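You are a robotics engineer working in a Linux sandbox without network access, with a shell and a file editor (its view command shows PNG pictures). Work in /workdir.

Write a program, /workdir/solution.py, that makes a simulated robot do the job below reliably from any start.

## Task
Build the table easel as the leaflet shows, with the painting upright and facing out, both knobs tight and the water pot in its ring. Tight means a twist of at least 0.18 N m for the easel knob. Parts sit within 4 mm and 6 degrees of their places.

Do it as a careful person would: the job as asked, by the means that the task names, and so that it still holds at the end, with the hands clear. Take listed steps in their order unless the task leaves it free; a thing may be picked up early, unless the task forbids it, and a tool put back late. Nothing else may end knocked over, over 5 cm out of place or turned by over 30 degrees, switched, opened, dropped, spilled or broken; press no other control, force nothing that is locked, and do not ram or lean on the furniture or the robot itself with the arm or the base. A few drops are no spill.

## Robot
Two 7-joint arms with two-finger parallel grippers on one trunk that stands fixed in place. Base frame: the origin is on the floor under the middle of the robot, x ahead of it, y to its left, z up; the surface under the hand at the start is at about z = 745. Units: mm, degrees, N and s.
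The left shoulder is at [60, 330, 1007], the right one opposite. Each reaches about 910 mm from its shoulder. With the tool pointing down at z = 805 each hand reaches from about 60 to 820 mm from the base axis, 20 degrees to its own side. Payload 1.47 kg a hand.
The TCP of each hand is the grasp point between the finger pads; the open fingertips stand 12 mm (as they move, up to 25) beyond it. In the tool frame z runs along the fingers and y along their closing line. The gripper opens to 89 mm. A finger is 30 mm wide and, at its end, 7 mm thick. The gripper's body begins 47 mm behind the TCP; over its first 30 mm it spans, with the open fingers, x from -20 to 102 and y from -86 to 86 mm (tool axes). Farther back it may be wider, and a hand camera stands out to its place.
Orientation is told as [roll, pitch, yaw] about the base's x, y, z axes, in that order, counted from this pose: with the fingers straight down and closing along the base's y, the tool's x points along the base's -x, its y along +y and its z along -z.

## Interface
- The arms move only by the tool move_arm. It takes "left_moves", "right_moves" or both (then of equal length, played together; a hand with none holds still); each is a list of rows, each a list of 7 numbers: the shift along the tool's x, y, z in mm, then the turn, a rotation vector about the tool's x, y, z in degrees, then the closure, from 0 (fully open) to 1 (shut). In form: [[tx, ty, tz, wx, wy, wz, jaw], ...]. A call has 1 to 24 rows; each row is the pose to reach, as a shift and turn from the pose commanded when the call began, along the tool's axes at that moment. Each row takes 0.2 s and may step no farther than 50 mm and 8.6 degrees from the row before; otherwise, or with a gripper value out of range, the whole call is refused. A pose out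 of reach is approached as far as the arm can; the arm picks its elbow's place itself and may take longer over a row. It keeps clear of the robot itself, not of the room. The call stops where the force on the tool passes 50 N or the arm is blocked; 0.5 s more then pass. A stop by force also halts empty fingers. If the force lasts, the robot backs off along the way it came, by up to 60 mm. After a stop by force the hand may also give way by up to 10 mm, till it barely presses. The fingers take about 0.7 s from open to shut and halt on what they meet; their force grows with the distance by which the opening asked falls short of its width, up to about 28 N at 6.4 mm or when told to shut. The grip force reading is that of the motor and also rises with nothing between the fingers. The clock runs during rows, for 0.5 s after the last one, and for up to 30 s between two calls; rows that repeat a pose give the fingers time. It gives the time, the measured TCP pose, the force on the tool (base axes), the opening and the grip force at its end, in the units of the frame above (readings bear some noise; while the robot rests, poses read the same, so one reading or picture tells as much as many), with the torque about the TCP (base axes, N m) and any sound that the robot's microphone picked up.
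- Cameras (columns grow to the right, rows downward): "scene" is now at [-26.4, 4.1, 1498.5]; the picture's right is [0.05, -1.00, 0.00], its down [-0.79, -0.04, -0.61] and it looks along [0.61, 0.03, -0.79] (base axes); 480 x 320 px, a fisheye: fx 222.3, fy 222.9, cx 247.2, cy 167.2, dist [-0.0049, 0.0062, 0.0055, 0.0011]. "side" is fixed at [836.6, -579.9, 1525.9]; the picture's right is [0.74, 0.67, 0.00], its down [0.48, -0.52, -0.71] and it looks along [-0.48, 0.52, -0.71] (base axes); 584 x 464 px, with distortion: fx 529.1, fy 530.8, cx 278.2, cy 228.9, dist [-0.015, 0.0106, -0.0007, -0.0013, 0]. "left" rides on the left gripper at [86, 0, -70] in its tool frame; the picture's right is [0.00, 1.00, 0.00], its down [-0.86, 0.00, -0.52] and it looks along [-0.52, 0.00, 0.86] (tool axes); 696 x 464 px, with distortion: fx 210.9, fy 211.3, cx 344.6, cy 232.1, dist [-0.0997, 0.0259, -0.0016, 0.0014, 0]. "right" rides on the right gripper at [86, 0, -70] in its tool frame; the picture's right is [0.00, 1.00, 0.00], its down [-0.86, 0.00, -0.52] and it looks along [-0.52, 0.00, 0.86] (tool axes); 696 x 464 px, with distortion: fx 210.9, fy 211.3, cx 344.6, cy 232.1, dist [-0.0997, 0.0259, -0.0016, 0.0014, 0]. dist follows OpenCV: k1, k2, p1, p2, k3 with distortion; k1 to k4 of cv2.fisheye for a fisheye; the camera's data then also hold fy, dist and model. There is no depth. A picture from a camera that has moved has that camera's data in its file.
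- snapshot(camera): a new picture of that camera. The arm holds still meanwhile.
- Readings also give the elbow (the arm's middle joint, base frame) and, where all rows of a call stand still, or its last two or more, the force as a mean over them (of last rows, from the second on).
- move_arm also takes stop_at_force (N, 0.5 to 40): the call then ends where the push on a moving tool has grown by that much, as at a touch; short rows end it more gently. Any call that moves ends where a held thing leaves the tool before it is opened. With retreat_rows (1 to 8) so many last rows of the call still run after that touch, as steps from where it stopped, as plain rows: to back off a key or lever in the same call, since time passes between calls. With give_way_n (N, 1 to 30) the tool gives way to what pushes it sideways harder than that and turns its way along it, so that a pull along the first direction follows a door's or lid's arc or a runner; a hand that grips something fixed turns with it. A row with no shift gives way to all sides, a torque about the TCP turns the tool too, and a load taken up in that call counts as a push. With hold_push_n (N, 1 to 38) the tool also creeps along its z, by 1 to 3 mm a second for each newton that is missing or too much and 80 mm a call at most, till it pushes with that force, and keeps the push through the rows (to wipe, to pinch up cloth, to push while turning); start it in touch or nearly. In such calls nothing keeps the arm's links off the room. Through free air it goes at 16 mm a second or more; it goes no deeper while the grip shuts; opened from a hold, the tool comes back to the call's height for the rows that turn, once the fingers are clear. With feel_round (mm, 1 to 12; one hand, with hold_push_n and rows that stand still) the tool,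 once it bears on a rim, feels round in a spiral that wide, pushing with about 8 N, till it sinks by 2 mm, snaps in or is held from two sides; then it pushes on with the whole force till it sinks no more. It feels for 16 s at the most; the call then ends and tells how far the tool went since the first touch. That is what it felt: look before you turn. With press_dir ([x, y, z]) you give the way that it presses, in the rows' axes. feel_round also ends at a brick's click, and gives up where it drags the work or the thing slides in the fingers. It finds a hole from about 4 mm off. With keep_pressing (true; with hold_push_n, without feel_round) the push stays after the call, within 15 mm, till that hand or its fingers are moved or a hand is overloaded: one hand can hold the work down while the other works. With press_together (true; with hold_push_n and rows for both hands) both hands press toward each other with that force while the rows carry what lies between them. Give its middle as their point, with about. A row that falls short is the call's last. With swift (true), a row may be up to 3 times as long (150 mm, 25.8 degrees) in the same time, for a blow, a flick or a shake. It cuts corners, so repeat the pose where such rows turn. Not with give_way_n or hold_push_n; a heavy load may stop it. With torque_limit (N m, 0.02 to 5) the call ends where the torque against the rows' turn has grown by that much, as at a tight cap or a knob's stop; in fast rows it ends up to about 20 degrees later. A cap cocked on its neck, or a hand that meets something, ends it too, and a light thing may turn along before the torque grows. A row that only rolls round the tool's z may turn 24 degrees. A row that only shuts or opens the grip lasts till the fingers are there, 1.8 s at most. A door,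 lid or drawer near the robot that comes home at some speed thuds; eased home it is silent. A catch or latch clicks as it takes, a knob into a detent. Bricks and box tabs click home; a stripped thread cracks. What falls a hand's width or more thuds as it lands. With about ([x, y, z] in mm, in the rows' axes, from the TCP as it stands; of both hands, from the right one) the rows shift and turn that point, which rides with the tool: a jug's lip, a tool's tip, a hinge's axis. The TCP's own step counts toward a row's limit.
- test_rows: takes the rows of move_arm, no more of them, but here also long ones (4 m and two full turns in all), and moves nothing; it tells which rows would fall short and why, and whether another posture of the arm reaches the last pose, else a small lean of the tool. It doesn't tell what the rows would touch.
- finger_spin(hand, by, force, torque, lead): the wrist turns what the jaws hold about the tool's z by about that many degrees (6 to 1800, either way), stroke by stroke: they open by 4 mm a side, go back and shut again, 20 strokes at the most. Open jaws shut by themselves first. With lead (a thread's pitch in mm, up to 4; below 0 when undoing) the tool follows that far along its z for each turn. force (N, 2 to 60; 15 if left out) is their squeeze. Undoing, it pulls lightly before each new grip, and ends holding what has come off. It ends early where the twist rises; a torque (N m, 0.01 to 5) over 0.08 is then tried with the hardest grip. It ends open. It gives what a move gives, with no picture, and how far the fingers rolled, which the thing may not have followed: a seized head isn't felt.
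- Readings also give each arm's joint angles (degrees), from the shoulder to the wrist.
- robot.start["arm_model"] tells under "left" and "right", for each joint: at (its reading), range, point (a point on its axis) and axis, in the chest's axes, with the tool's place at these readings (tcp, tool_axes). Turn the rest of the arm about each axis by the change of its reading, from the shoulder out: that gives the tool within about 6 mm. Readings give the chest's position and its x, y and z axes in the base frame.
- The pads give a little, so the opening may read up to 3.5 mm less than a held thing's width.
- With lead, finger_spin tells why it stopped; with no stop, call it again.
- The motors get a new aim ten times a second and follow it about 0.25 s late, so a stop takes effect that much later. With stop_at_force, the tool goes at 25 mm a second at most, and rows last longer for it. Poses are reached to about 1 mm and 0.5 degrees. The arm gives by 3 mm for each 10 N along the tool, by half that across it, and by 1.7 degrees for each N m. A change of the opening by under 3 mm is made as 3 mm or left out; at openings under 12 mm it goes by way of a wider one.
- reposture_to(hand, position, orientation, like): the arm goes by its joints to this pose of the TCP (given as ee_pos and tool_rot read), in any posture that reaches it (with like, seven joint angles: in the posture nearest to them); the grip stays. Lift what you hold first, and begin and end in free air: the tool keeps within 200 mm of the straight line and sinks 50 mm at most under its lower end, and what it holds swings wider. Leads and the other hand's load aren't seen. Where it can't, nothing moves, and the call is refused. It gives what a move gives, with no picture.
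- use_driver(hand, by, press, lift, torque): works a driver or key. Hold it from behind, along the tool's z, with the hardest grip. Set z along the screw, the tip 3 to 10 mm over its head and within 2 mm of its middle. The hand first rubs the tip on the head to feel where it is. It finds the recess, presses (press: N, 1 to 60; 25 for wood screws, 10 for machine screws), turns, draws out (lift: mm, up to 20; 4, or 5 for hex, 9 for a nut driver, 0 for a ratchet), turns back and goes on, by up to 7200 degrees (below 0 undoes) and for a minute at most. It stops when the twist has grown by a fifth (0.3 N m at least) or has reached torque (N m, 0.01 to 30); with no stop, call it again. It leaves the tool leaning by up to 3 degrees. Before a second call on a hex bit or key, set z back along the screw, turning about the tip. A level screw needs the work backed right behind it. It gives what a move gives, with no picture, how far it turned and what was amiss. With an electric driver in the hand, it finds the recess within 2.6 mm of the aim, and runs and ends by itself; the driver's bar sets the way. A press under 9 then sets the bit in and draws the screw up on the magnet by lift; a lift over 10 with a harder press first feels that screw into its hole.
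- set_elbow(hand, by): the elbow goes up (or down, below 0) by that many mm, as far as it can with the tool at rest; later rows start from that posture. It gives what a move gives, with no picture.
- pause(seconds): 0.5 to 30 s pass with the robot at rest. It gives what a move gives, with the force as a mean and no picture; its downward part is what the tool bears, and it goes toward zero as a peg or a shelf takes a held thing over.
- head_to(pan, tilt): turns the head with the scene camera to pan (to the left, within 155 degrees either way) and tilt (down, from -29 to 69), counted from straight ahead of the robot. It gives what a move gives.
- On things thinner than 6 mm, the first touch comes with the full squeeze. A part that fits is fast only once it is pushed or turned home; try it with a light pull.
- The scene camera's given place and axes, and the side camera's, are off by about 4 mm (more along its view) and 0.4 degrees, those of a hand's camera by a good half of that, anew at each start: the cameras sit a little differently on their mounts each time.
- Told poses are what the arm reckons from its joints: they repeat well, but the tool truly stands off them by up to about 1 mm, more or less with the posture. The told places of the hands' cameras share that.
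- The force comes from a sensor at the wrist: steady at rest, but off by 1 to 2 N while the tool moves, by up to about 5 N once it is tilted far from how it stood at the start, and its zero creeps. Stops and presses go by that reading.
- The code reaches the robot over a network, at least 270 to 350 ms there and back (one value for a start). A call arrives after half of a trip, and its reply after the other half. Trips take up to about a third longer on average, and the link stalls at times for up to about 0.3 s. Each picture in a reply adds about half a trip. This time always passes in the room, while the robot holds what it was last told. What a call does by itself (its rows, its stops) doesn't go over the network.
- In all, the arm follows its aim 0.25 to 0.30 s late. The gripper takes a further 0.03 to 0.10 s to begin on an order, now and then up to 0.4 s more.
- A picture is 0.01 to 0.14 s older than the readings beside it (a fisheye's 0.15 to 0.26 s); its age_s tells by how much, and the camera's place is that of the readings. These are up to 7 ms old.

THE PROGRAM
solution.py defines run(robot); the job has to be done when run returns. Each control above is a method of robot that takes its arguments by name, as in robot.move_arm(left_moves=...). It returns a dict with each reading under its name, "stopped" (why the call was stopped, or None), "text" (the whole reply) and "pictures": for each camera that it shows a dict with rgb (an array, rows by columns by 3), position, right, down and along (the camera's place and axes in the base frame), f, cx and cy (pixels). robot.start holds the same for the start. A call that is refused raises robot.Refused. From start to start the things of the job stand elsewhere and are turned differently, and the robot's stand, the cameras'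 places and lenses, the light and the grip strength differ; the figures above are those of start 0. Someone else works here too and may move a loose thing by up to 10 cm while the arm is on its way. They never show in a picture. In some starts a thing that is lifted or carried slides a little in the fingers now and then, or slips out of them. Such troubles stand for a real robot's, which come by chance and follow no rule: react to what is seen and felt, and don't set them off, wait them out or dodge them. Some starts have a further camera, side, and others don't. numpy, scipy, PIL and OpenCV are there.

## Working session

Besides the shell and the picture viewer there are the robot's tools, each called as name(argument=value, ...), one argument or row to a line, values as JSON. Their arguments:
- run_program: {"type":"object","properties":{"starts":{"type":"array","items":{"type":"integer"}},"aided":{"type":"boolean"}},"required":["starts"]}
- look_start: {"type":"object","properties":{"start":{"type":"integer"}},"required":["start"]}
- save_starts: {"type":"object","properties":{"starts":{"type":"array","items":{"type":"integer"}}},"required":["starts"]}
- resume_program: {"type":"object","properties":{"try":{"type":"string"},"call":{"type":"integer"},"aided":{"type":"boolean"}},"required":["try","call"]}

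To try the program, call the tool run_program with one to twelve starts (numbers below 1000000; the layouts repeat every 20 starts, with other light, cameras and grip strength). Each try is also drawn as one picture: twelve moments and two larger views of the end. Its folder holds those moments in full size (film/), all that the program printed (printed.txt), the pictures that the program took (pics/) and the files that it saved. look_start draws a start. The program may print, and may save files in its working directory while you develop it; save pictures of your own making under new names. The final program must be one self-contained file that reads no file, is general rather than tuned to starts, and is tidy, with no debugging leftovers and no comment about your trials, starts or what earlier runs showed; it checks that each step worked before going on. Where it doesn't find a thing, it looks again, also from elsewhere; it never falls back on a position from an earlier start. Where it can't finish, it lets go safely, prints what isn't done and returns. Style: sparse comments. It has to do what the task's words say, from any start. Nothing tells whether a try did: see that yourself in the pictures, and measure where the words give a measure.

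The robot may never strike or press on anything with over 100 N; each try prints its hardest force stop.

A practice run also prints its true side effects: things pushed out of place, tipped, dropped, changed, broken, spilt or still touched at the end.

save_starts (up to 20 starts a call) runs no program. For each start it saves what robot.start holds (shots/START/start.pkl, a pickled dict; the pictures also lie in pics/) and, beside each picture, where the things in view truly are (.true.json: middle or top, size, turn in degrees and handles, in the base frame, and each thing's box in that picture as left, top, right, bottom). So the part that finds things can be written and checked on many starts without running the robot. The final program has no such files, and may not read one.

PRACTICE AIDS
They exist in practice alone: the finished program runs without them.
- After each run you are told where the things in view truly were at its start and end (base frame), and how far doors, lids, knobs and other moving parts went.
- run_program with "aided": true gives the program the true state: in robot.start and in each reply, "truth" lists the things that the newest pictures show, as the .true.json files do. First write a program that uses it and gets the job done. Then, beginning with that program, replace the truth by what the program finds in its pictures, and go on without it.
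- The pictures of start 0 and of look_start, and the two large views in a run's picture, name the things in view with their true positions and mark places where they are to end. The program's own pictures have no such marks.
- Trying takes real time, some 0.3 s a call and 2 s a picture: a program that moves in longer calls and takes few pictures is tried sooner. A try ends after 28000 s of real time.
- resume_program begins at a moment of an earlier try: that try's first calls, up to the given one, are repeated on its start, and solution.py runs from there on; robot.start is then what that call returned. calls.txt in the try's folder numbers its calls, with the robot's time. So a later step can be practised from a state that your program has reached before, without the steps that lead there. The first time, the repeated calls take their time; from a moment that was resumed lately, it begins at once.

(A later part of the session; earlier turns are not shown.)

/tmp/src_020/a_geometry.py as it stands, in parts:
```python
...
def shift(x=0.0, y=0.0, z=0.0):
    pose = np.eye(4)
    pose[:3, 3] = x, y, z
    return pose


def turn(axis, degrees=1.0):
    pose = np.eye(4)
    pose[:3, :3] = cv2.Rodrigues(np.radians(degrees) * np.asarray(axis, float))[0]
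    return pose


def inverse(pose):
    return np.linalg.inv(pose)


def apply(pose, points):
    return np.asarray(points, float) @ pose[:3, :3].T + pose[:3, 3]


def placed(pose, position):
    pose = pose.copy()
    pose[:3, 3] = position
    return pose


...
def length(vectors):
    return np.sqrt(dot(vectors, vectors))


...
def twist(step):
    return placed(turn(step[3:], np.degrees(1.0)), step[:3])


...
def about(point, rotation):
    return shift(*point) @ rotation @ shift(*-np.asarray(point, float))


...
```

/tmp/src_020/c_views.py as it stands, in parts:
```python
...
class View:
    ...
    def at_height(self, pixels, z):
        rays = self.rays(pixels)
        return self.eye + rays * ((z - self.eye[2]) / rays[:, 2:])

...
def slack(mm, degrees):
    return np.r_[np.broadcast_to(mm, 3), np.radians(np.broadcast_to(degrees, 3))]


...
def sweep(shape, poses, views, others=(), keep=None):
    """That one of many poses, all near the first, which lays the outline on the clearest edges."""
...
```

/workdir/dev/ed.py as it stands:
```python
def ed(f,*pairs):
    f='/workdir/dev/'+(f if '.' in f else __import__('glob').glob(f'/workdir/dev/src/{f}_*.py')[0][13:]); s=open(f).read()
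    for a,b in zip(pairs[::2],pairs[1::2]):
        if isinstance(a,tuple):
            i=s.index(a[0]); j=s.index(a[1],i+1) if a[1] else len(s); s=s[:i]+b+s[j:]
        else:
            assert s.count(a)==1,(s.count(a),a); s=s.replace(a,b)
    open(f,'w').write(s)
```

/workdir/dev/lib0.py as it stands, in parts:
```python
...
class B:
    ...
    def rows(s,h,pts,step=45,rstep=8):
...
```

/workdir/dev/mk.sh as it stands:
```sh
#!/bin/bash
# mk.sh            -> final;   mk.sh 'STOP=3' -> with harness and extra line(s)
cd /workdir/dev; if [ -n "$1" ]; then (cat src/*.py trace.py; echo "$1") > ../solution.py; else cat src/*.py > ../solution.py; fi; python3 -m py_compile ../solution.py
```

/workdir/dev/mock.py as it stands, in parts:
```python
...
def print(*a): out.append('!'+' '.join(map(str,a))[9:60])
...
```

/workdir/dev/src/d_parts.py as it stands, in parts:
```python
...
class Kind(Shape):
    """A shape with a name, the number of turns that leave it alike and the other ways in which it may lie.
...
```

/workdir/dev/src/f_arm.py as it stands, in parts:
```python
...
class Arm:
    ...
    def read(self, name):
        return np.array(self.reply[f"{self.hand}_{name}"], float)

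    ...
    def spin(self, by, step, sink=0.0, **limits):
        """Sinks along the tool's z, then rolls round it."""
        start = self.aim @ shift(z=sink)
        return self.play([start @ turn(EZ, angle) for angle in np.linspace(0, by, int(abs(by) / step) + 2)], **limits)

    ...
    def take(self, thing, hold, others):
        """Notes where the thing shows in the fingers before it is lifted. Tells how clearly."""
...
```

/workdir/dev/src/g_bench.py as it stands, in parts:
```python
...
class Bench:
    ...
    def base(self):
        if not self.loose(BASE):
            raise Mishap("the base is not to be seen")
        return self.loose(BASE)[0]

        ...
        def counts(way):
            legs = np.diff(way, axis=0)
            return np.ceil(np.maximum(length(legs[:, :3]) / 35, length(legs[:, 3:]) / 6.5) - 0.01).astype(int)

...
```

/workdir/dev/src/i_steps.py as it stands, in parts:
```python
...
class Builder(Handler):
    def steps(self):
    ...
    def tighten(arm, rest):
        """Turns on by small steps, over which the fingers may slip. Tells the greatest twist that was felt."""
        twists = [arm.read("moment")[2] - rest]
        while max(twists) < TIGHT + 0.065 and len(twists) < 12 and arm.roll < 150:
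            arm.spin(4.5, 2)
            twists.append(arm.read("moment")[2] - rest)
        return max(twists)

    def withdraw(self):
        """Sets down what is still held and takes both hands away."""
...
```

```bash
cd /workdir/dev; python3 - <<'E'
from ed import ed
ed('i','TRIES, TIGHT, STROKE = 18, 0.18, 155.0','TRIES, TIGHT, FIRM, STROKE = 18, 0.18, 0.255, 155.0',
'''        wanted = TIGHT + 0.045
''','''        slipping = False
''',
'''            if arm.spin(STROKE, 22, 1.0, torque_limit=0.1):
                if self.tighten(arm, rest) > wanted:
                    return
                wanted = TIGHT + 0.005
''','''            # Fingers that slip on a seated knob still tighten it in a brisk stroke.
            if arm.spin(STROKE, 22, 1.0, torque_limit=FIRM + 0.025 if slipping else 0.1) or slipping:
                if self.tighten(arm, rest) > (TIGHT if slipping else FIRM):
                    return
                slipping = True
''','max(twists) < TIGHT + 0.065','max(twists) < FIRM')
E
cat src/c_views.py src/e_search.py | head -480
```

```text
# ---------------------------------------------------------------- pictures and edge fitting

OAK, WALNUT, PALE, GREY, WHITE, BLUE, YELLOW, GREEN, STEEL = range(9)


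def ramp(values, start, end):
    return np.clip((values - start) / (end - start), 0, 1)


class View:
    """A hand camera's picture. mount is a list that holds the camera's present correction."""

    def __init__(self, picture, mount):
        self.mount, self.rgb = mount, picture["rgb"]
        self.told = placed(np.eye(4), picture["position"])
        axes = np.column_stack([picture[name] for name in ("right", "down", "along")])
        self.told[:3, :3] = Rotation.from_matrix(axes).as_matrix()
        self.focal = np.array([picture["f"], picture.get("fy", picture["f"])])
        self.centre = np.array([picture["cx"], picture["cy"]])
        self.dist = np.array(picture.get("dist", np.zeros(5)), float)
        self.image = cv2.GaussianBlur(64 * self.rgb.astype(np.uint16), (0, 0), 0.6)
        self.blockers = []

    @property
    def pose(self):
        return self.told @ self.mount[0]

    @property
    def eye(self):
        return self.pose[:3, 3]

    def project(self, points):
        local = apply(inverse(self.pose), points)
        depth = np.maximum(local[..., 2], 1e-3)
        x, y = local[..., 0] / depth, local[..., 1] / depth
        k1, k2, p1, p2, k3 = self.dist
        r2 = np.minimum(x * x + y * y, 25)
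        scale = 1 + r2 * (k1 + r2 * (k2 + r2 * k3))
        bent = [x * scale + 2 * p1 * x * y + p2 * (r2 + 2 * x * x), y * scale + p1 * (r2 + 2 * y * y) + 2 * p2 * x * y]
        return np.clip(self.centre + self.focal * np.stack(bent, -1), -9000, 9000)

    def rays(self, pixels):
        bent = (np.reshape(pixels, (-1, 1, 2)) - self.centre) / self.focal
        straight = cv2.undistortPointsIter(bent, np.eye(3), self.dist, None, None, (cv2.TERM_CRITERIA_COUNT, 20, 0))
        return unit(np.c_[straight[:, 0], np.ones(len(bent))]) @ self.pose[:3, :3].T

    def at_height(self, pixels, z):
        rays = self.rays(pixels)
        return self.eye + rays * ((z - self.eye[2]) / rays[:, 2:])

    def sample(self, pixels):
        grid = np.asarray(pixels, np.float32).reshape(len(pixels), -1, 2)
        values = cv2.remap(self.image, grid, None, cv2.INTER_CUBIC, borderMode=cv2.BORDER_REPLICATE)
        return values.reshape(*pixels.shape[:-1], 3) / np.float32(64)

    def shows(self, points, others=()):
        pixels = self.project(points)
        shown = ((pixels > 4) & (pixels < np.array(self.rgb.shape[1::-1]) - 5)).all(-1)
        for shape, pose, margin in self.blockers + [(shape, pose, 1.0) for shape, pose in others]:
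            back = inverse(pose)
            shown[shown] = ~shape.hides(apply(back, points[shown]), apply(back, self.eye), margin)
        return shown

    def tones(self):
        """The logarithm of the colours, counted from the table's grey."""
        pixels = self.image[:len(self.image) // 2:4, ::4].reshape(-1, 3) / 64
        brightness, saturation = pixels.mean(1), np.ptp(pixels, axis=1) / (pixels.max(1) + 1)
        bright = brightness >= 0.5 * np.percentile(brightness, 90)
        saturation[pixels.max(1) > 250] += 0.2
        grey = np.median(pixels[bright & (saturation <= np.percentile(saturation[bright], 30))], axis=0)
        return np.log((self.image / np.float32(64) + 3) / np.float32(grey + 3)).astype(np.float16)

    def colours(self):
        """How well each pixel matches each of the colours from OAK to STEEL, from 0 to 255."""
        red, green, blue = cv2.split(self.tones.astype(np.float32))
        light, warm, sunny = (red + green + blue) / 3, red - green, green - blue
        plain = ramp(np.abs(warm), 0.12, 0.06) * ramp(np.abs(sunny), 0.14, 0.07)
        return cv2.merge([cv2.convertScaleAbs(match, alpha=255) for match in (
            ramp(warm, 0.1, 0.2) * ramp(sunny, 0.12, 0.22) * ramp(sunny, 0.65, 0.5),
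            ramp(warm, 0.06, 0.14) * ramp(light, -0.05, -0.3) * ramp(warm - sunny, -0.06, 0.03),
            ramp(sunny, 0.04, 0.12) * ramp(light, -0.25, 0) * ramp(warm, 0.22, 0.16) * ramp(sunny, 0.5, 0.35),
            plain * ramp(light, -0.7, -0.4),
            plain * ramp(light, 0, 0.2),
            ramp(blue - red, 0.05, 0.25),
            ramp(sunny, 0.4, 0.6) * ramp(warm, -0.08, -0.02),
            ramp(warm, 0.03, -0.05) * ramp(sunny, 0.15, 0.3),
            ramp(np.abs(warm), 0.16, 0.08) * ramp(np.abs(sunny), 0.22, 0.1) * ramp(light, 0.1, -0.25))])

    def match(self, colour, points):
        """How well the picture matches the colour at those of the points that it shows."""
        columns, rows = np.round(self.project(points[self.shows(points)])).astype(int).T
        return self.colours[rows, columns, colour] / 255


def step_between(a, b):
    """How much two colours differ, with tint counted strongly, and how bright they are."""
    change, level = b - a, np.maximum(a + b, 0) / 2 + 12
    tint = change - level * (change.sum(-1) / level.sum(-1))[..., None]
    return np.sqrt((change ** 2).mean(-1) + 6 * (tint ** 2).mean(-1)), level.mean(-1) + 20


class Edges:
    """Where a view shows edges near the outline of a shape at a pose."""

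    def __init__(self, view, shape, pose, reach, others=(), keep=None):
        points, tangents = shape.outline(apply(inverse(pose), view.eye))
        shown = view.shows(apply(pose, points), others)
        points, tangents = points[shown], tangents[shown]
        pixels = view.project(apply(pose, points))
        along = view.project(apply(pose, points + tangents)) - pixels
        normals = unit(along)[:, ::-1] * [1, -1]
        stretch = np.maximum(0.6 * shape.spacing * length(along), 1.0)
        pairs = KDTree(pixels).query_pairs(2 * reach + 5, output_type="ndarray")
        i, j = np.r_[pairs, pairs[:, ::-1]].T
        apart = ((pixels[j] - pixels[i]) * normals[i]).sum(1)
        beside = ((np.abs(((pixels[j] - pixels[i]) * unit(along)[i]).sum(1)) < stretch[j])
                  & (np.abs((normals[i] * normals[j]).sum(1)) > 0.8)
                  & (length(np.cross(points[j] - points[i], tangents[i])) > 1.4))
        above, below = room = np.full((2, len(points)), 99.0)
        np.minimum.at(room, ((apart[beside] < 0).astype(int), i[beside]), np.abs(apart[beside]))
        chosen = (np.maximum(above, below) > 2.5) & (True if keep is None else keep(points))
        self.view, self.points, self.normals = view, points[chosen], normals[chosen]
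        self.weights = (np.clip(shape.spacing * length(along) / 3, 0, 1)
                        * np.clip(np.minimum(above, below) / 3.5, 0.4, 1) ** 3)[chosen]
        self.found, self.offsets, self.strength = pixels[chosen], np.zeros(chosen.sum()), np.zeros(chosen.sum())
        if chosen.any():
            self.search(reach, above[chosen], below[chosen])

    def search(self, reach, above, below):
        steps = np.arange(-np.ceil(reach) - 1.5, np.ceil(reach) + 1.6, 0.5)
        sideways = self.normals[:, ::-1] * [1, -1]
        grid = (self.found[:, None, None] + steps[:, None, None] * self.normals[:, None, None]
                + np.array([-1.3, 0, 1.3])[:, None] * sideways[:, None, None])
        colours = self.view.sample(grid)
        profile = colours.mean(2)
        slope, level = step_between(profile[:, :-2], profile[:, 2:])
        slant = np.sqrt(((colours[:, 2:-2, 2] - colours[:, 2:-2, 0]) ** 2).mean(2)) / 2.6
        before, here, after, steps = slope[:, :-2], slope[:, 1:-1], slope[:, 2:], steps[2:-2]
        contrast = np.maximum(here - slant - 0.7, 0) / level[:, 1:-1]
        strength = contrast ** 2 / (contrast ** 2 + 0.04 ** 2) * ((here >= before) & (here > after))
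        own = (steps < np.maximum(0.6 * above, 1.5)[:, None]) & (-steps < np.maximum(0.6 * below, 1.5)[:, None])
        merit = strength * contrast ** 0.3 * np.exp(-(steps / reach) ** 2) * np.where(own, 1, 0.4)
        best = np.arange(len(merit)), merit.argmax(1)
        bend = np.minimum(before[best] - 2 * here[best] + after[best], -1e-6)
        self.offsets = steps[best[1]] + np.clip(0.25 * (before[best] - after[best]) / bend, -0.3, 0.3)
        self.strength = strength[best]
        self.found = self.found + self.offsets[:, None] * self.normals

    def misses(self, pose):
        """How far each found edge lies from its place (pixels), and how that changes with a shift of its point."""
        world = apply(pose, self.points)
        pixels = self.view.project(world)
        gradient = ((self.view.project(world[:, None] + 0.1 * np.eye(3)) - pixels[:, None]) * self.normals[:, None])
        return ((self.found - pixels) * self.normals).sum(1), world, gradient.sum(2) * 10


def leverage(pose, points, gradient):
    """Gradients by a shift of the points, turned into gradients by a twist of the pose."""
    rotation = pose[:3, :3]
    return np.c_[gradient @ rotation, np.cross(points - pose[:3, 3], gradient) @ rotation]


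def slack(mm, degrees):
    return np.r_[np.broadcast_to(mm, 3), np.radians(np.broadcast_to(degrees, 3))]


def fit(shape, pose, views, freedom=slack(20, 20), reaches=(6, 4, 2.5, 1.5), others=(), keep=None):
    """Moves the pose, as far as its freedom lets it, till the outline lies on edges in the views."""
    prior = pose
    for reach in reaches:
        found = [Edges(view, shape, pose, reach, others, keep) for view in views]
        for _ in range(3):
            normal, pull = np.diag(freedom ** -2.0), -untwist(inverse(prior) @ pose) / freedom ** 2
            for edges in found:
                miss, world, gradient = edges.misses(pose)
                rows = leverage(pose, world, gradient)
                weights = edges.weights * edges.strength / (1 + (miss / (0.4 * reach)) ** 2) ** 2
                normal, pull = normal + rows.T @ (weights[:, None] * rows), pull + rows.T @ (weights * miss)
            pose = pose @ twist(np.linalg.solve(normal, pull))
    return pose


def sweep(shape, poses, views, others=(), keep=None):
    """That one of many poses, all near the first, which lays the outline on the clearest edges."""
    poses, scores = np.asarray(poses), np.zeros(len(poses))
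    for edges in (Edges(view, shape, poses[0], 1, others, keep) for view in views):
        if len(edges.points):
            pixels = edges.view.project(edges.points @ poses[:, :3, :3].mT + poses[:, None, :3, 3])
            slope, level = step_between(*(edges.view.sample(pixels + side * edges.normals) for side in (-1, 1)))
            scores += (slope / (slope + 0.15 * level)) @ edges.weights
    return poses[scores.argmax()]


def agreement(shape, pose, views, others=(), keep=None):
    """The share of the outline that the views bear out, and how much of it they show."""
    found = [Edges(view, shape, pose, 2, others, keep) for view in views]
    hits = sum((edges.weights * edges.strength * np.exp(-(edges.offsets / 1.2) ** 2)).sum() for edges in found)
    shown = sum(edges.weights.sum() for edges in found)
    return hits / (shown + 1.5), shown


# ---------------------------------------------------------------- finding things on the table

SURE, LIKELY = 0.58, 0.14


def nearest_views(views, point, count):
    showing = [view for view in views if view.shows(point[None])[0]]
    return sorted(showing, key=lambda view: length(view.eye - point))[:count]


def overlap(kind, pose, thing):
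    return (gap_to(thing.kind.hull, apply(inverse(thing.pose) @ pose, kind.cells)) < 1).mean()


def outlines(things):
    return [(thing.kind, thing.pose) for thing in things]


def at_ends(points):
    """The foot and the stud are all that tells a lying upright from other long edges."""
    return np.abs(points[:, 2] - 105) > 104


def likeness(kind, pose, views, others=()):
    """How like the thing the views look there (0 to 1), and the weight of the evidence for just this pose."""
    share, shown = agreement(kind, pose, views, others)
    if kind is UPRIGHT and tilt_of(pose) > 30:
        share *= 0.5 + 0.5 * ramp(agreement(kind, pose, views, others, at_ends)[0], 0.2, 0.6)
    matches = np.concatenate([view.match(colour, apply(pose, points)) for view in views
                              for colour, points in kind.painted(apply(inverse(pose), view.eye))] + [[0.3]])
    return share * (0.3 + 0.7 * matches.mean()), shown * (share - 0.35) + 2 * (matches - 0.3).sum() * (
        not isinstance(kind.paint, int))


def best_fit(kind, poses, views, others, freedom=slack(5, 6)):
    poses = [fit(kind, pose, views, freedom, (4, 2.5, 1.5), others) for pose in poses]
    rated = np.array([likeness(kind, pose, views, others) for pose in poses])
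    best = rated[:, 1].argmax()
    return Thing(kind, poses[best], rated[best, 0])


def levelled(thing, views, others, rests=()):
    """The thing lying level, as it is or in one of the rests, unless the views clearly show that it leans."""
    kind, up = thing.kind, thing.pose[:3, np.abs(thing.pose[2, :3]).argmax()]
    poses = [about(thing.middle, aligning(up, np.sign(up[2]) * EZ)) @ thing.pose]
    poses += [flat(thing.middle + z * EZ, yaw) @ rest @ shift(*-kind.middle)
              for rest in rests for yaw in np.arange(0, kind.period(rest), 30) for z in (-2, 3)]
    poses = [fit(kind, pose, views, slack(5, 0.05 + 8 * np.abs(pose[2, :3])), (4, 2.5), others) for pose in poses]
    level = best_fit(kind, poses, views, others, slack(3, 0.1))
    return level if level.merit > 0.9 * thing.merit else thing


def polish(thing, views, others):
    """Fits from the thing's pose and from a little beside it, till that leads nowhere else."""
    kind, fallen, nudges = thing.kind, thing.fallen, [np.eye(4)]
    for axis, side in itertools.product(np.eye(3), SIDES):
        lever = length(np.cross(kind.points - kind.middle, axis)).max()
        nudges += [shift(*8 * side * axis), about(kind.middle, turn(axis, side * min(400 / lever, 28)))]
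    sight = unit(thing.middle - np.mean([view.eye for view in views], axis=0))
    starts = [shift(*depth * sight) @ thing.pose for depth in (0, -20, -10, 10, 20)]
    vertical = np.eye(3)[np.abs(thing.pose[2, :3]).argmax()]
    reverse = about(kind.middle, turn(vertical, kind.period(thing.pose) / 2))
    rolls = [about(kind.middle, turn(EX, angle) @ turn(EZ, end)) for angle in range(0, 360, 45) for end in (0, 180)
             if fallen and kind in (LEDGE, CLAMP, RAIL)]
    thing = best_fit(kind, starts + [thing.pose @ reverse], views, others)
    for _ in range(4):
        starts = [thing.pose @ nudge for nudge in nudges]
        while rolls:
            starts.append(fit(kind, thing.pose @ rolls.pop(), views, slack(6, 8), (10, 6), others))
        if kind is UPRIGHT and tilt_of(thing.pose) > 30:
            starts += [sweep(kind, [pose @ shift(z=z) for z in np.arange(first, first + 40, 0.5)], views, others, at_ends)
                       for pose in (thing.pose, thing.pose @ reverse) for first in range(-100, 100, 40)]
        before, thing = thing, best_fit(kind, starts, views, others)
        if thing.merit < before.merit + 0.01:
            break
    thing = levelled(thing, views, others, kind.rests if kind.fold == ROUND else ())
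    return Thing(kind, thing.pose, thing.merit, fallen)


def has_room(thing, others):
    return (thing.kind.lowest(thing.pose) > TABLE - 12
            and all(overlap(thing.kind, thing.pose, other) < 0.15 for other in others if isinstance(other.kind, Kind)))


def borrows_edges(thing, views, others):
    """Whether much of the thing's outline only lies on the outlines of other things."""
    def pixels(view, part):
        points = apply(part.pose, part.kind.outline(apply(inverse(part.pose), view.eye))[0])
        return view.project(points[view.shows(points)])

    shared = [[False]]
    for view in views:
        taken = [pixels(view, other) for other in others if isinstance(other.kind, Kind)] + [[(0, 0)]]
        shared.append(KDTree(np.concatenate(taken)).query(pixels(view, thing))[0] < 1.8)
    return np.concatenate(shared).mean() > 0.44


def grades(values):
    return np.clip(15 * values + 0.5, 0, 15).astype(np.uint8)


class Chart:
    """Edges and colours of several views, laid over one another on level sheets above the table.

    A sheet has a layer for each colour, one for upright edges and one for each direction of level edges.
    """

    CELL, STEP, UPRIGHT, LEVEL, TURNS = 3.0, 4.0, 9, 10, 16

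    def __init__(self, views, low, high):
        self.views, self.low, self.sheets = views, np.array(low, float), {}
        self.size = 4 * np.ceil((np.array(high) - low) / self.CELL / 4).astype(int)
        self.sights = [self.sight(view) for view in views]
        top = np.uint8(self.sheet(0)[GREY] + self.sheet(0)[PALE] > 8)
        top = cv2.morphologyEx(top, cv2.MORPH_OPEN, np.ones((7, 7)))
        self.top = cv2.fillConvexPoly(top, cv2.convexHull(cv2.findNonZero(top)), 1) if top.any() else top + 1

    @staticmethod
    def sight(view):
        """A picture of brightness, of tint, and of where the hand and its load leave the sight free."""
        height, width = view.rgb.shape[:2]
        pixels = np.stack(np.meshgrid(np.arange(3.5, width, 8), np.arange(3.5, height, 8)), -1)
        free = view.shows(view.eye + 400 * view.rays(pixels)).reshape(pixels.shape[:2]).astype(np.float32)
        red, green, blue = cv2.split(cv2.GaussianBlur(view.tones.astype(np.float32), (0, 0), 0.6))
        return (1000 * cv2.merge([green, 1.7 * (red - blue), cv2.resize(free, (width, height))])).astype(np.int16)

    def sheet(self, height):
        level = round(height / self.STEP)
        if level not in self.sheets:
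            self.sheets[level] = self.lay(TABLE + level * self.STEP)
        return self.sheets[level]

    def lay(self, z):
        cells = self.low + self.CELL * (4 * np.moveaxis(np.indices(self.size // 4), 0, -1) + 1.5)
        points = np.dstack([cells, np.full(cells.shape[:2], z)])
        total, level, upright, colours = 0.3, 0, 0, 0
        for view, sight in zip(self.views, self.sights):
            ray = points - view.eye
            grid, way, weight = (cv2.resize(np.float32(part), None, fx=4, fy=4)
                                 for part in (view.project(points), unit(ray[..., :2]), (400 / length(ray)) ** 3))
            *tones, free = cv2.split(cv2.remap(sight, grid, None, cv2.INTER_LINEAR))
            weight *= free > 990
            tensor = sum((cv2.Scharr(tone, cv2.CV_32F, 0, 1) + 1j * cv2.Scharr(tone, cv2.CV_32F, 1, 0)) ** 2
                         for tone in tones)
            edges = tensor * (-weight / (np.abs(tensor) + 2800 ** 2))
            total, level = total + weight, level + edges
            upright = upright + (edges * (way[..., 0] - 1j * way[..., 1]) ** 2).real
            colours = colours + weight[..., None] * cv2.remap(view.colours, grid, None, cv2.INTER_NEAREST)
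        edges = [upright] + [(level * np.complex64(np.exp(-2j * np.pi * i / self.TURNS))).real
                             for i in range(self.TURNS)]
        edges = [grades(layer / total) for layer in edges]
        return ([grades(layer / (255 * total)) for layer in cv2.split(colours)]
                + [(layer + cv2.dilate(layer, None) + 1) // 2 for layer in edges])

    def marks(self, kind, rest):
        """What the sheets should show of a thing lying so: groups of marks, each a point, a layer and a direction."""
        if kind is UPRIGHT and tilt_of(rest) > 30:
            halves = np.split(apply(rest, np.linspace(5 * EZ, 205 * EZ, 16)), 2)
            return ([[(point + [0, 8 * side, 4], self.LEVEL, 0) for point in half for side in SIDES] for half in halves]
                    + [[(point, OAK, None) for point in half] for half in halves])
        eye = apply(inverse(rest), [1, 2, 9000])
        points, tangents = kind.outline(eye)
        points, tangents = apply(rest, points), tangents @ rest[:3, :3].T
        below = (length(points[:, None, :2] - points[:, :2]) < 0.7 * kind.spacing) & (points[:, 2:] < points[:, 2] - 2)
        level = (np.abs(tangents[:, 2]) < 0.5) & ~below.any(1) & (points[:, 2] < 150)
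        lengthwise = np.abs(tangents[:, 0]) > 0.7
        groups = [[(point, self.LEVEL, heading(tangent)) for point, tangent in zip(points[chosen], tangents[chosen])]
                  for chosen in (level & lengthwise, level & ~lengthwise)]
        upright = apply(rest, kind.points[np.abs(kind.tangents @ rest[2, :3]) > 0.99])
        groups.append([(point - EZ * (point[2] % 40), self.UPRIGHT, None) for point in upright if point[2] > 80])
        groups.append([(point - EZ * (point[2] > 40) * wrap(point[2], 40), colour, None)
                       for colour, spots in kind.painted(eye) for point in apply(rest, spots)])
        choose = np.random.default_rng(0).permutation
        return [[group[i] for i in choose(len(group))[:17]] for group in groups if group]

    def gather(self, marks, yaw, lift):
        """For each cell, how well the marks are borne out if the thing lies there."""
        total = np.zeros(self.size, np.uint8)
        offsets = np.round(apply(turn(EZ, yaw), [mark[0] for mark in marks])[:, :2] / self.CELL).astype(int)
        windows = np.c_[np.maximum(-offsets, 0), np.maximum(offsets, 0), np.maximum(self.size - np.abs(offsets), 0)]
        for (point, layer, way), (a, b, c, d, h, w) in zip(marks, windows.tolist()):
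            layer += 0 if way is None else round((way + yaw) / 180 * self.TURNS) % self.TURNS
            total[a:a + h, b:b + w] += self.sheet(point[2] + lift)[layer][c:c + h, d:d + w]
        return cv2.LUT(total, np.float32(np.log(np.arange(256) / (15 * len(marks)) + 0.1)))

    def guesses(self, kind, known, fallen):
        """Poses at the places that look most like the thing, the best first."""
        rests = kind.rests if fallen or kind.radius < SMALL else kind.rests[:1]
        lifts = {BOARD: (0,), RACK: (8,)}.get(kind, (0, 8, 16, 28, 40) if fallen else (0, 8, 16))
        found = []
        for rest in rests:
            rest = shift(*-apply(rest, kind.middle)[:2], -kind.lowest(rest)) @ rest
            period = kind.period(rest)
            yaws = np.linspace(0, period, int(np.ceil(period * min(kind.radius, 150) / 340)), endpoint=False)
            groups, trials = self.marks(kind, rest), list(itertools.product(yaws, lifts))
            best, which = np.full(self.size, -99, np.float32), np.zeros(self.size, np.int16)
            for index, trial in enumerate(trials):
                score = sum(self.gather(marks, *trial) for marks in groups)
                which[score > best] = index
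                best = np.maximum(best, score)
            best = np.exp(best / len(groups)) * self.top
            for _ in range(14 + 14 * fallen):
                i, j = np.unravel_index(best.argmax(), best.shape)
                yaw, lift = trials[which[i, j]]
                place = [*self.low + self.CELL * np.array([i, j]), TABLE + lift]
                found.append((float(best[i, j]), flat(place, yaw) @ rest))
                best[max(i - 7, 0):i + 8, max(j - 7, 0):j + 8] = 0
        return [pose for _, pose in sorted(found, key=lambda guess: -guess[0])
                if all(overlap(kind, pose, thing) < 0.15 + 0.2 * fallen for thing in known)]

    def find(self, kind, count, known, fallen=False):
        """The things of this kind that the views show, besides the known ones. Fallen ones may lie any way."""
        guesses, found = self.guesses(kind, known, fallen), []
        for _ in range(count + 4 + 4 * fallen):
            if not guesses or sum(thing.merit > SURE for thing in found) >= count:
                break
            middle = apply(guesses[0], kind.middle)
            views = nearest_views(self.views, middle, 4)
            poses = [pose for pose in guesses if length(apply(pose, kind.middle) - middle) < 16]
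            poses += [about(middle, turn(EZ, 180)) @ pose for pose in poses if kind.period(pose) == 360]
            thing = best_fit(kind, poses, views, outlines(known))
            thing.fallen = fallen
            if fallen and thing.merit > LIKELY or kind is RACK:
                thing = polish(thing, views, outlines(known))
                thing.merit *= not borrows_edges(thing, views, known)
            found += [thing] * bool(has_room(thing, known))
            guesses = [guess for guess in guesses if length(apply(guess, kind.middle) - middle) >= 16
                       and (thing.merit < SURE or overlap(kind, guess, thing) < 0.15)]
        things = []
        for thing in sorted(found, key=lambda thing: -thing.merit):
            if thing.merit > LIKELY and has_room(thing, things):
                things.append(thing)
        return things[:count]

    def bare_spots(self):
        """Places on the table's top, well in from its edge."""
        inner = cv2.erode(self.top, np.ones((45, 45)), borderValue=0)
        return [np.r_[self.low + self.CELL * 16 * cell, TABLE] for cell in np.argwhere(inner[::16, ::16])]

    def cloth(self):
        """A cover for the large yellow patches, which are not of the kit."""
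        patches = cv2.morphologyEx(np.uint8(self.sheet(32)[YELLOW] > 8), cv2.MORPH_OPEN, np.ones((15, 15)))
        places = self.low + self.CELL * (6 * np.argwhere(patches[3::6, 3::6]) + 3)
        cover = [square(x, y, 40, 0, 75) for x, y in places]
        return [Thing(Obstacle(cover), shift(z=TABLE))] if cover else []


def find_leaflet(views):
    """The leaflet leans behind the kit: its foot is a long step from the table's grey up to white."""
    points = lattice([box(500, 980, -600, 600, TABLE, TABLE)], 3).reshape(160, 400, 3)
    steps, total = 0, 0.5
    for view in views:
        pixels = np.float32(view.project(points))
        tones, grey = np.log(np.maximum(view.sample(pixels), 5)), cv2.remap(view.colours[..., GREY], pixels, None, 1)
        shown = view.shows(points)
        shown &= np.roll(shown, 5, 0) & np.roll(shown, -3, 0)
        rise = cv2.dilate((np.roll(tones, -1, 0) - np.roll(tones, 1, 0)).min(2), np.ones((3, 1)))
        steps, total = steps + shown * (ramp(rise, 0.02, 0.12) * np.roll(grey, 5, 0) / 255 - 0.2), total + shown
    found = []
    for yaw in np.arange(-40, 41, 1.5):
        end = np.round(70 * turn(EZ, yaw)[1::-1, 1]).astype(int)
        line = cv2.line(np.zeros((141, 141)), (70 - end).tolist(), (70 + end).tolist(), 1)
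        score = cv2.filter2D(steps / total, -1, line / line.sum(), borderType=cv2.BORDER_CONSTANT)
        found.append((score.max(), yaw, score.argmax()))
    score, yaw, cell = max(found)
    return [Thing(LEAFLET, flat(points.reshape(-1, 3)[cell], yaw - 90) @ turn(EX, 62))] if score > 0.15 else []
```

```bash
cd /workdir; grep -H "slipped out" runs/0{15,16,22,24,27,28}_*/printed.txt | sed 's/runs\///; s/printed.txt//' | cut -c1-70; cd dev; ./mk.sh; cd ..; awk 'length>125' solution.py | wc -l; awk 'length>120' solution.py | wc -l; python3 - <<'E'
import ast,re,collections
s=open('/workdir/solution.py').read(); t=ast.parse(s)
names=set()
for n in ast.walk(t):
    if isinstance(n,(ast.FunctionDef,ast.ClassDef)): names.add(n.name)
    if isinstance(n,ast.Name) and isinstance(n.ctx,ast.Store): names.add(n.id)
    if isinstance(n,ast.Attribute) and isinstance(n.ctx,ast.Store): names.add(n.attr)
    if isinstance(n,ast.arg): names.add(n.arg)
print([n for n in names if len(re.findall(r'\b'+n+r'\b',s))<2])
for f in ast.walk(t):
    if isinstance(f,ast.FunctionDef):
        st={n.id for n in ast.walk(f) if isinstance(n,ast.Name) and isinstance(n.ctx,ast.Store)}|{a.arg for a in f.args.args}
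        ld={n.id for n in ast.walk(f) if isinstance(n,ast.Name) and isinstance(n.ctx,ast.Load)}
        u=st-ld-{'_','self'}
        if u: print(f.name,u)
E
```

```text
016_start27/:355 the knob slipped out of the fingers.
022_start61/:56 the upright slipped out of the fingers.
022_start66/:116 the riser slipped out of the fingers.
022_start74/:166 the ledge slipped out of the fingers.
022_start74/:182 the ledge slipped out of the fingers.
022_start74/:395 the knob slipped out of the fingers.
022_start78/:276 the knob slipped out of the fingers.
024_start101/:84 the upright slipped out of the fingers.
024_start101/:246 the clamp bar slipped out of the fingers.
024_start111/:188 the riser slipped out of the fingers.
027_start102/:58 the upright slipped out of the fingers.
027_start105/:259 the head rail slipped out of the fingers.
027_start107/:58 the upright slipped out of the fingers.
027_start107/:443 the knob slipped out of the fingers.
028_start116/:222 the clamp bar slipped out of the fingers.
028_start120/:524 the water pot slipped out of the fingers.
028_start131/:57 the upright slipped out of the fingers.
0
14
['at_height']
```

```bash
cd /workdir/dev; awk 'length>120 {print FILENAME": "$0}' src/*.py
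```

```text
src/d_parts.py: RACK = Kind("pair of uprights", [(colour, np.concatenate(points + IN_RACK[:, None])) for colour, points in UPRIGHT.paint],
src/d_parts.py: KNOB = Kind("knob", [(WALNUT, np.r_[circle(14.2, 12), circle(8, 24), circle(12, 3.8)]), (YELLOW, circle(6.5, -0.2, 12))],
src/e_search.py:             starts += [sweep(kind, [pose @ shift(z=z) for z in np.arange(first, first + 40, 0.5)], views, others, at_ends)
src/g_bench.py:             steps = [step for a, b, count in zip(way, way[1:], counts(way)) for step in np.linspace(a, b, count + 1)[1:]]
src/g_bench.py:             yield np.array([placed(turn(step[3:6]) @ turn(EZ, step[6]) @ DOWN, step[:3]) for step in steps[:-1] + [end]])
src/g_bench.py:         self.spots += [apply(board.pose, [x, y, 8]) for board in self.boards for x in range(-80, 81, 40) for y in (-62, 62)]
src/g_bench.py:             return np.r_[np.ravel(found - apply(base.pose @ twist(change[6:]), marks)) / 0.5, change[:6] / slack(2.5, 0.3)]
src/h_handling.py:     """Of the faces on which a hand can set the thing down, the one that leaves the least to do; and how much that is."""
src/h_handling.py:     """Sets of grasps, each more far-fetched than the last. With leeway, the fingers have to make room for themselves."""
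src/h_handling.py:             clearness = arm.take(thing, inverse(grasp.pose @ shift(*(inverse(tool) @ arm.pose)[:3, 3] * [1, 0, 1])), others)
src/h_handling.py:         """A frame with room for the load on that face and for the hand in these poses; if it can be, for the next grasp."""
src/h_handling.py:         """Lays the load on a free spot. A small thing that lies wrong is there rolled upright between the fingertips."""
src/i_steps.py:         self.way = np.concatenate([np.linspace(a, b, int(length(b - a) / 12) + 2) for a, b in zip(corners, corners[1:])])
src/i_steps.py:             return shift(*out * outward + up * EZ) @ about(apply(mouth, corner), turn(np.cross(EZ, outward), lean)) @ mouth
```

```bash
cd /workdir/dev; python3 - <<'E'
from ed import ed
ed('c','''    def at_height(self, pixels, z):
        rays = self.rays(pixels)
        return self.eye + rays * ((z - self.eye[2]) / rays[:, 2:])

''','')
ed('d','''RACK = Kind("pair of uprights", [(colour, np.concatenate(points + IN_RACK[:, None])) for colour, points in UPRIGHT.paint],
            2, [], np.concatenate(UPRIGHT.boxes + IN_RACK[:, None, None]),
            [(x, 0, 2.9, 218, 237) for x, _, _ in IN_RACK],
''','''RACK = Kind("pair of uprights",
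            [(colour, np.concatenate(points + IN_RACK[:, None])) for colour, points in UPRIGHT.paint], 2, [],
            np.concatenate(UPRIGHT.boxes + IN_RACK[:, None, None]), [(x, 0, 2.9, 218, 237) for x, _, _ in IN_RACK],
''','''KNOB = Kind("knob", [(WALNUT,''','''KNOB = Kind("knob",
            [(WALNUT,''')
ed('e','''[sweep(kind, [pose @ shift(z=z) for z in np.arange(first, first + 40, 0.5)], views, others, at_ends)''',
 '''[sweep(kind, [pose @ shift(z=first + i / 2) for i in range(80)], views, others, at_ends)''')
ed('g','''            steps = [step for a, b, count in zip(way, way[1:], counts(way)) for step in np.linspace(a, b, count + 1)[1:]]
            yield np.array([placed(turn(step[3:6]) @ turn(EZ, step[6]) @ DOWN, step[:3]) for step in steps[:-1] + [end]])
''','''            rows = [row for a, b, count in zip(way, way[1:], counts(way)) for row in np.linspace(a, b, count + 1)[1:]]
            yield np.array([placed(turn(row[3:6]) @ turn(EZ, row[6]) @ DOWN, row[:3]) for row in rows[:-1] + [end]])
''','''        self.spots += [apply(board.pose, [x, y, 8]) for board in self.boards for x in range(-80, 81, 40) for y in (-62, 62)]
''','''        self.spots += [apply(board.pose, [x, y, 8])
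                       for board in self.boards for x in range(-80, 81, 40) for y in (-62, 62)]
''','''            return np.r_[np.ravel(found - apply(base.pose @ twist(change[6:]), marks)) / 0.5, change[:6] / slack(2.5, 0.3)]
''','''            expected = apply(base.pose @ twist(change[6:]), marks)
            return np.r_[np.ravel(found - expected) / 0.5, change[:6] / slack(2.5, 0.3)]
''')
ed('h','''Of the faces on which a hand can set the thing down, the one that leaves the least to do; and how much that is.''',
'''The least that is left to do once the hand has set the thing down, and on which face that is.''',
'''With leeway, the fingers have to make room for themselves.''','''With leeway, the fingers make their own room.''',
'''            clearness = arm.take(thing, inverse(grasp.pose @ shift(*(inverse(tool) @ arm.pose)[:3, 3] * [1, 0, 1])), others)
''','''            stray = shift(*(inverse(tool) @ arm.pose)[:3, 3] * [1, 0, 1])
            clearness = arm.take(thing, inverse(grasp.pose @ stray), others)
''','''A frame with room for the load on that face and for the hand in these poses; if it can be, for the next grasp.''',
'''A frame with room for the load on that face, for the hand in these poses and, if it can be, for a regrasp.''',
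'''Lays the load on a free spot. A small thing that lies wrong is there rolled upright between the fingertips.''',
'''Lays the load on a free spot. A small thing that lies wrong is rolled upright between the fingertips.''')
ed('i','''        self.way = np.concatenate([np.linspace(a, b, int(length(b - a) / 12) + 2) for a, b in zip(corners, corners[1:])])
''','''        legs = zip(corners, corners[1:])
        self.way = np.concatenate([np.linspace(a, b, int(length(b - a) / 12) + 2) for a, b in legs])
''','''            return shift(*out * outward + up * EZ) @ about(apply(mouth, corner), turn(np.cross(EZ, outward), lean)) @ mouth
''','''            tipped = about(apply(mouth, corner), turn(np.cross(EZ, outward), lean))
            return shift(*out * outward + up * EZ) @ tipped @ mouth
''','''    builder.withdraw()''','''    finally:
        builder.withdraw()''')
E
./mk.sh; awk 'length>120' ../solution.py; tail -14 ../solution.py; timeout 400 python3 mock.py 'range(3)' 2>&1 | tail -4 | cut -c1-200; cp ../solution.py final_v1.py
```

```text
                arm.go(raised(arm.aim, max(OVERHEAD - arm.aim[2, 3], 1)), step=5, stop_at_force=4)


def run(robot):
    cv2.setNumThreads(1)
    builder = Builder(robot)
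    try:
        builder.build()
        print("The easel is built.")
    except (Defeat, Mishap) as trouble:
        missing = [kind.name for kind in list(KIT)[1:] for _ in range(KIT[kind] - len(builder.built_in(kind)))]
        print(f"Stopped, as {trouble}. Not in place: {', '.join(missing)}.")
    finally:
        builder.withdraw()
2 kn:r0/0*,r0/0
```

```bash
cd /workdir/dev; python3 - <<'E'
from ed import ed
ed('i','''                if self.tighten(arm, rest) > (TIGHT if slipping else FIRM):
                    return
''','''                felt = self.tighten(arm, rest)
                if felt > (TIGHT if slipping else FIRM):
                    print(f"A knob is tightened with {felt:.2f} N m.")
                    return
''')
E
./mk.sh; cp ../solution.py final_v1.py; grep -n -A42 "def screw_on" ../solution.py
```

```text
1812:    def screw_on(self, arm, home):
1813-        """Feels the rail's height with the knob, sets the knob on its stud and turns it, stroke by stroke."""
1814-        knob, on_rail = arm.load, placed(home, apply(self.built_in(RAIL)[0].pose, [0, 0, 10]))
1815-        arm.put(raised(on_rail, 32), raised(on_rail, 12))
1816-        self.press_home(arm, on_rail, 2.5)
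1817-        arm.put(raised(on_rail, 25))
1818-        self.enter(arm, self.over_tips(KNOB, home), 5, 1.5)
1819-        foot = (arm.pose @ arm.hold)[:3, 3]
1820-        start = flat(foot, arm.bearing(foot) + 260) @ GRASPS[KNOB][0].pose
1821-        slipping = False
1822-        for stroke in range(26):
1823-            arm.grip(42)
1824-            back = -80 - arm.roll
1825-            arm.spin(np.clip(back + wrap(turn_vector(inverse(arm.aim) @ start)[2] - back), -170, 170), 22)
1826-            arm.go(start @ shift(z=min(1 + stroke * STROKE / 360, 6)))
1827-            rest = arm.read("moment")[2]
1828-            arm.grip(0)
1829-            if arm.read("width") < 22:
1830-                knob.merit = 0
1831-                raise Mishap("the knob is no longer on its stud")
1832-            # Fingers that slip on a seated knob still tighten it in a brisk stroke.
1833-            if arm.spin(STROKE, 22, 1.0, torque_limit=FIRM + 0.025 if slipping else 0.1) or slipping:
1834-                felt = self.tighten(arm, rest)
1835-                if felt > (TIGHT if slipping else FIRM):
1836-                    print(f"A knob is tightened with {felt:.2f} N m.")
1837-                    return
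1838-                slipping = True
1839-        raise Defeat("the knob does not get tight")
1840-
1841-    @staticmethod
1842-    def tighten(arm, rest):
1843-        """Turns on by small steps, over which the fingers may slip. Tells the greatest twist that was felt."""
1844-        twists = [arm.read("moment")[2] - rest]
1845-        while max(twists) < FIRM and len(twists) < 12 and arm.roll < 150:
1846-            arm.spin(4.5, 2)
1847-            twists.append(arm.read("moment")[2] - rest)
1848-        return max(twists)
1849-
1850-    def withdraw(self):
1851-        """Sets down what is still held and takes both hands away."""
1852-        for arm in sorted(self.arms, key=lambda arm: -distance(arm.aim, arm.aside)):
1853-            with contextlib.suppress(Mishap):
1854-                if arm.load:
```

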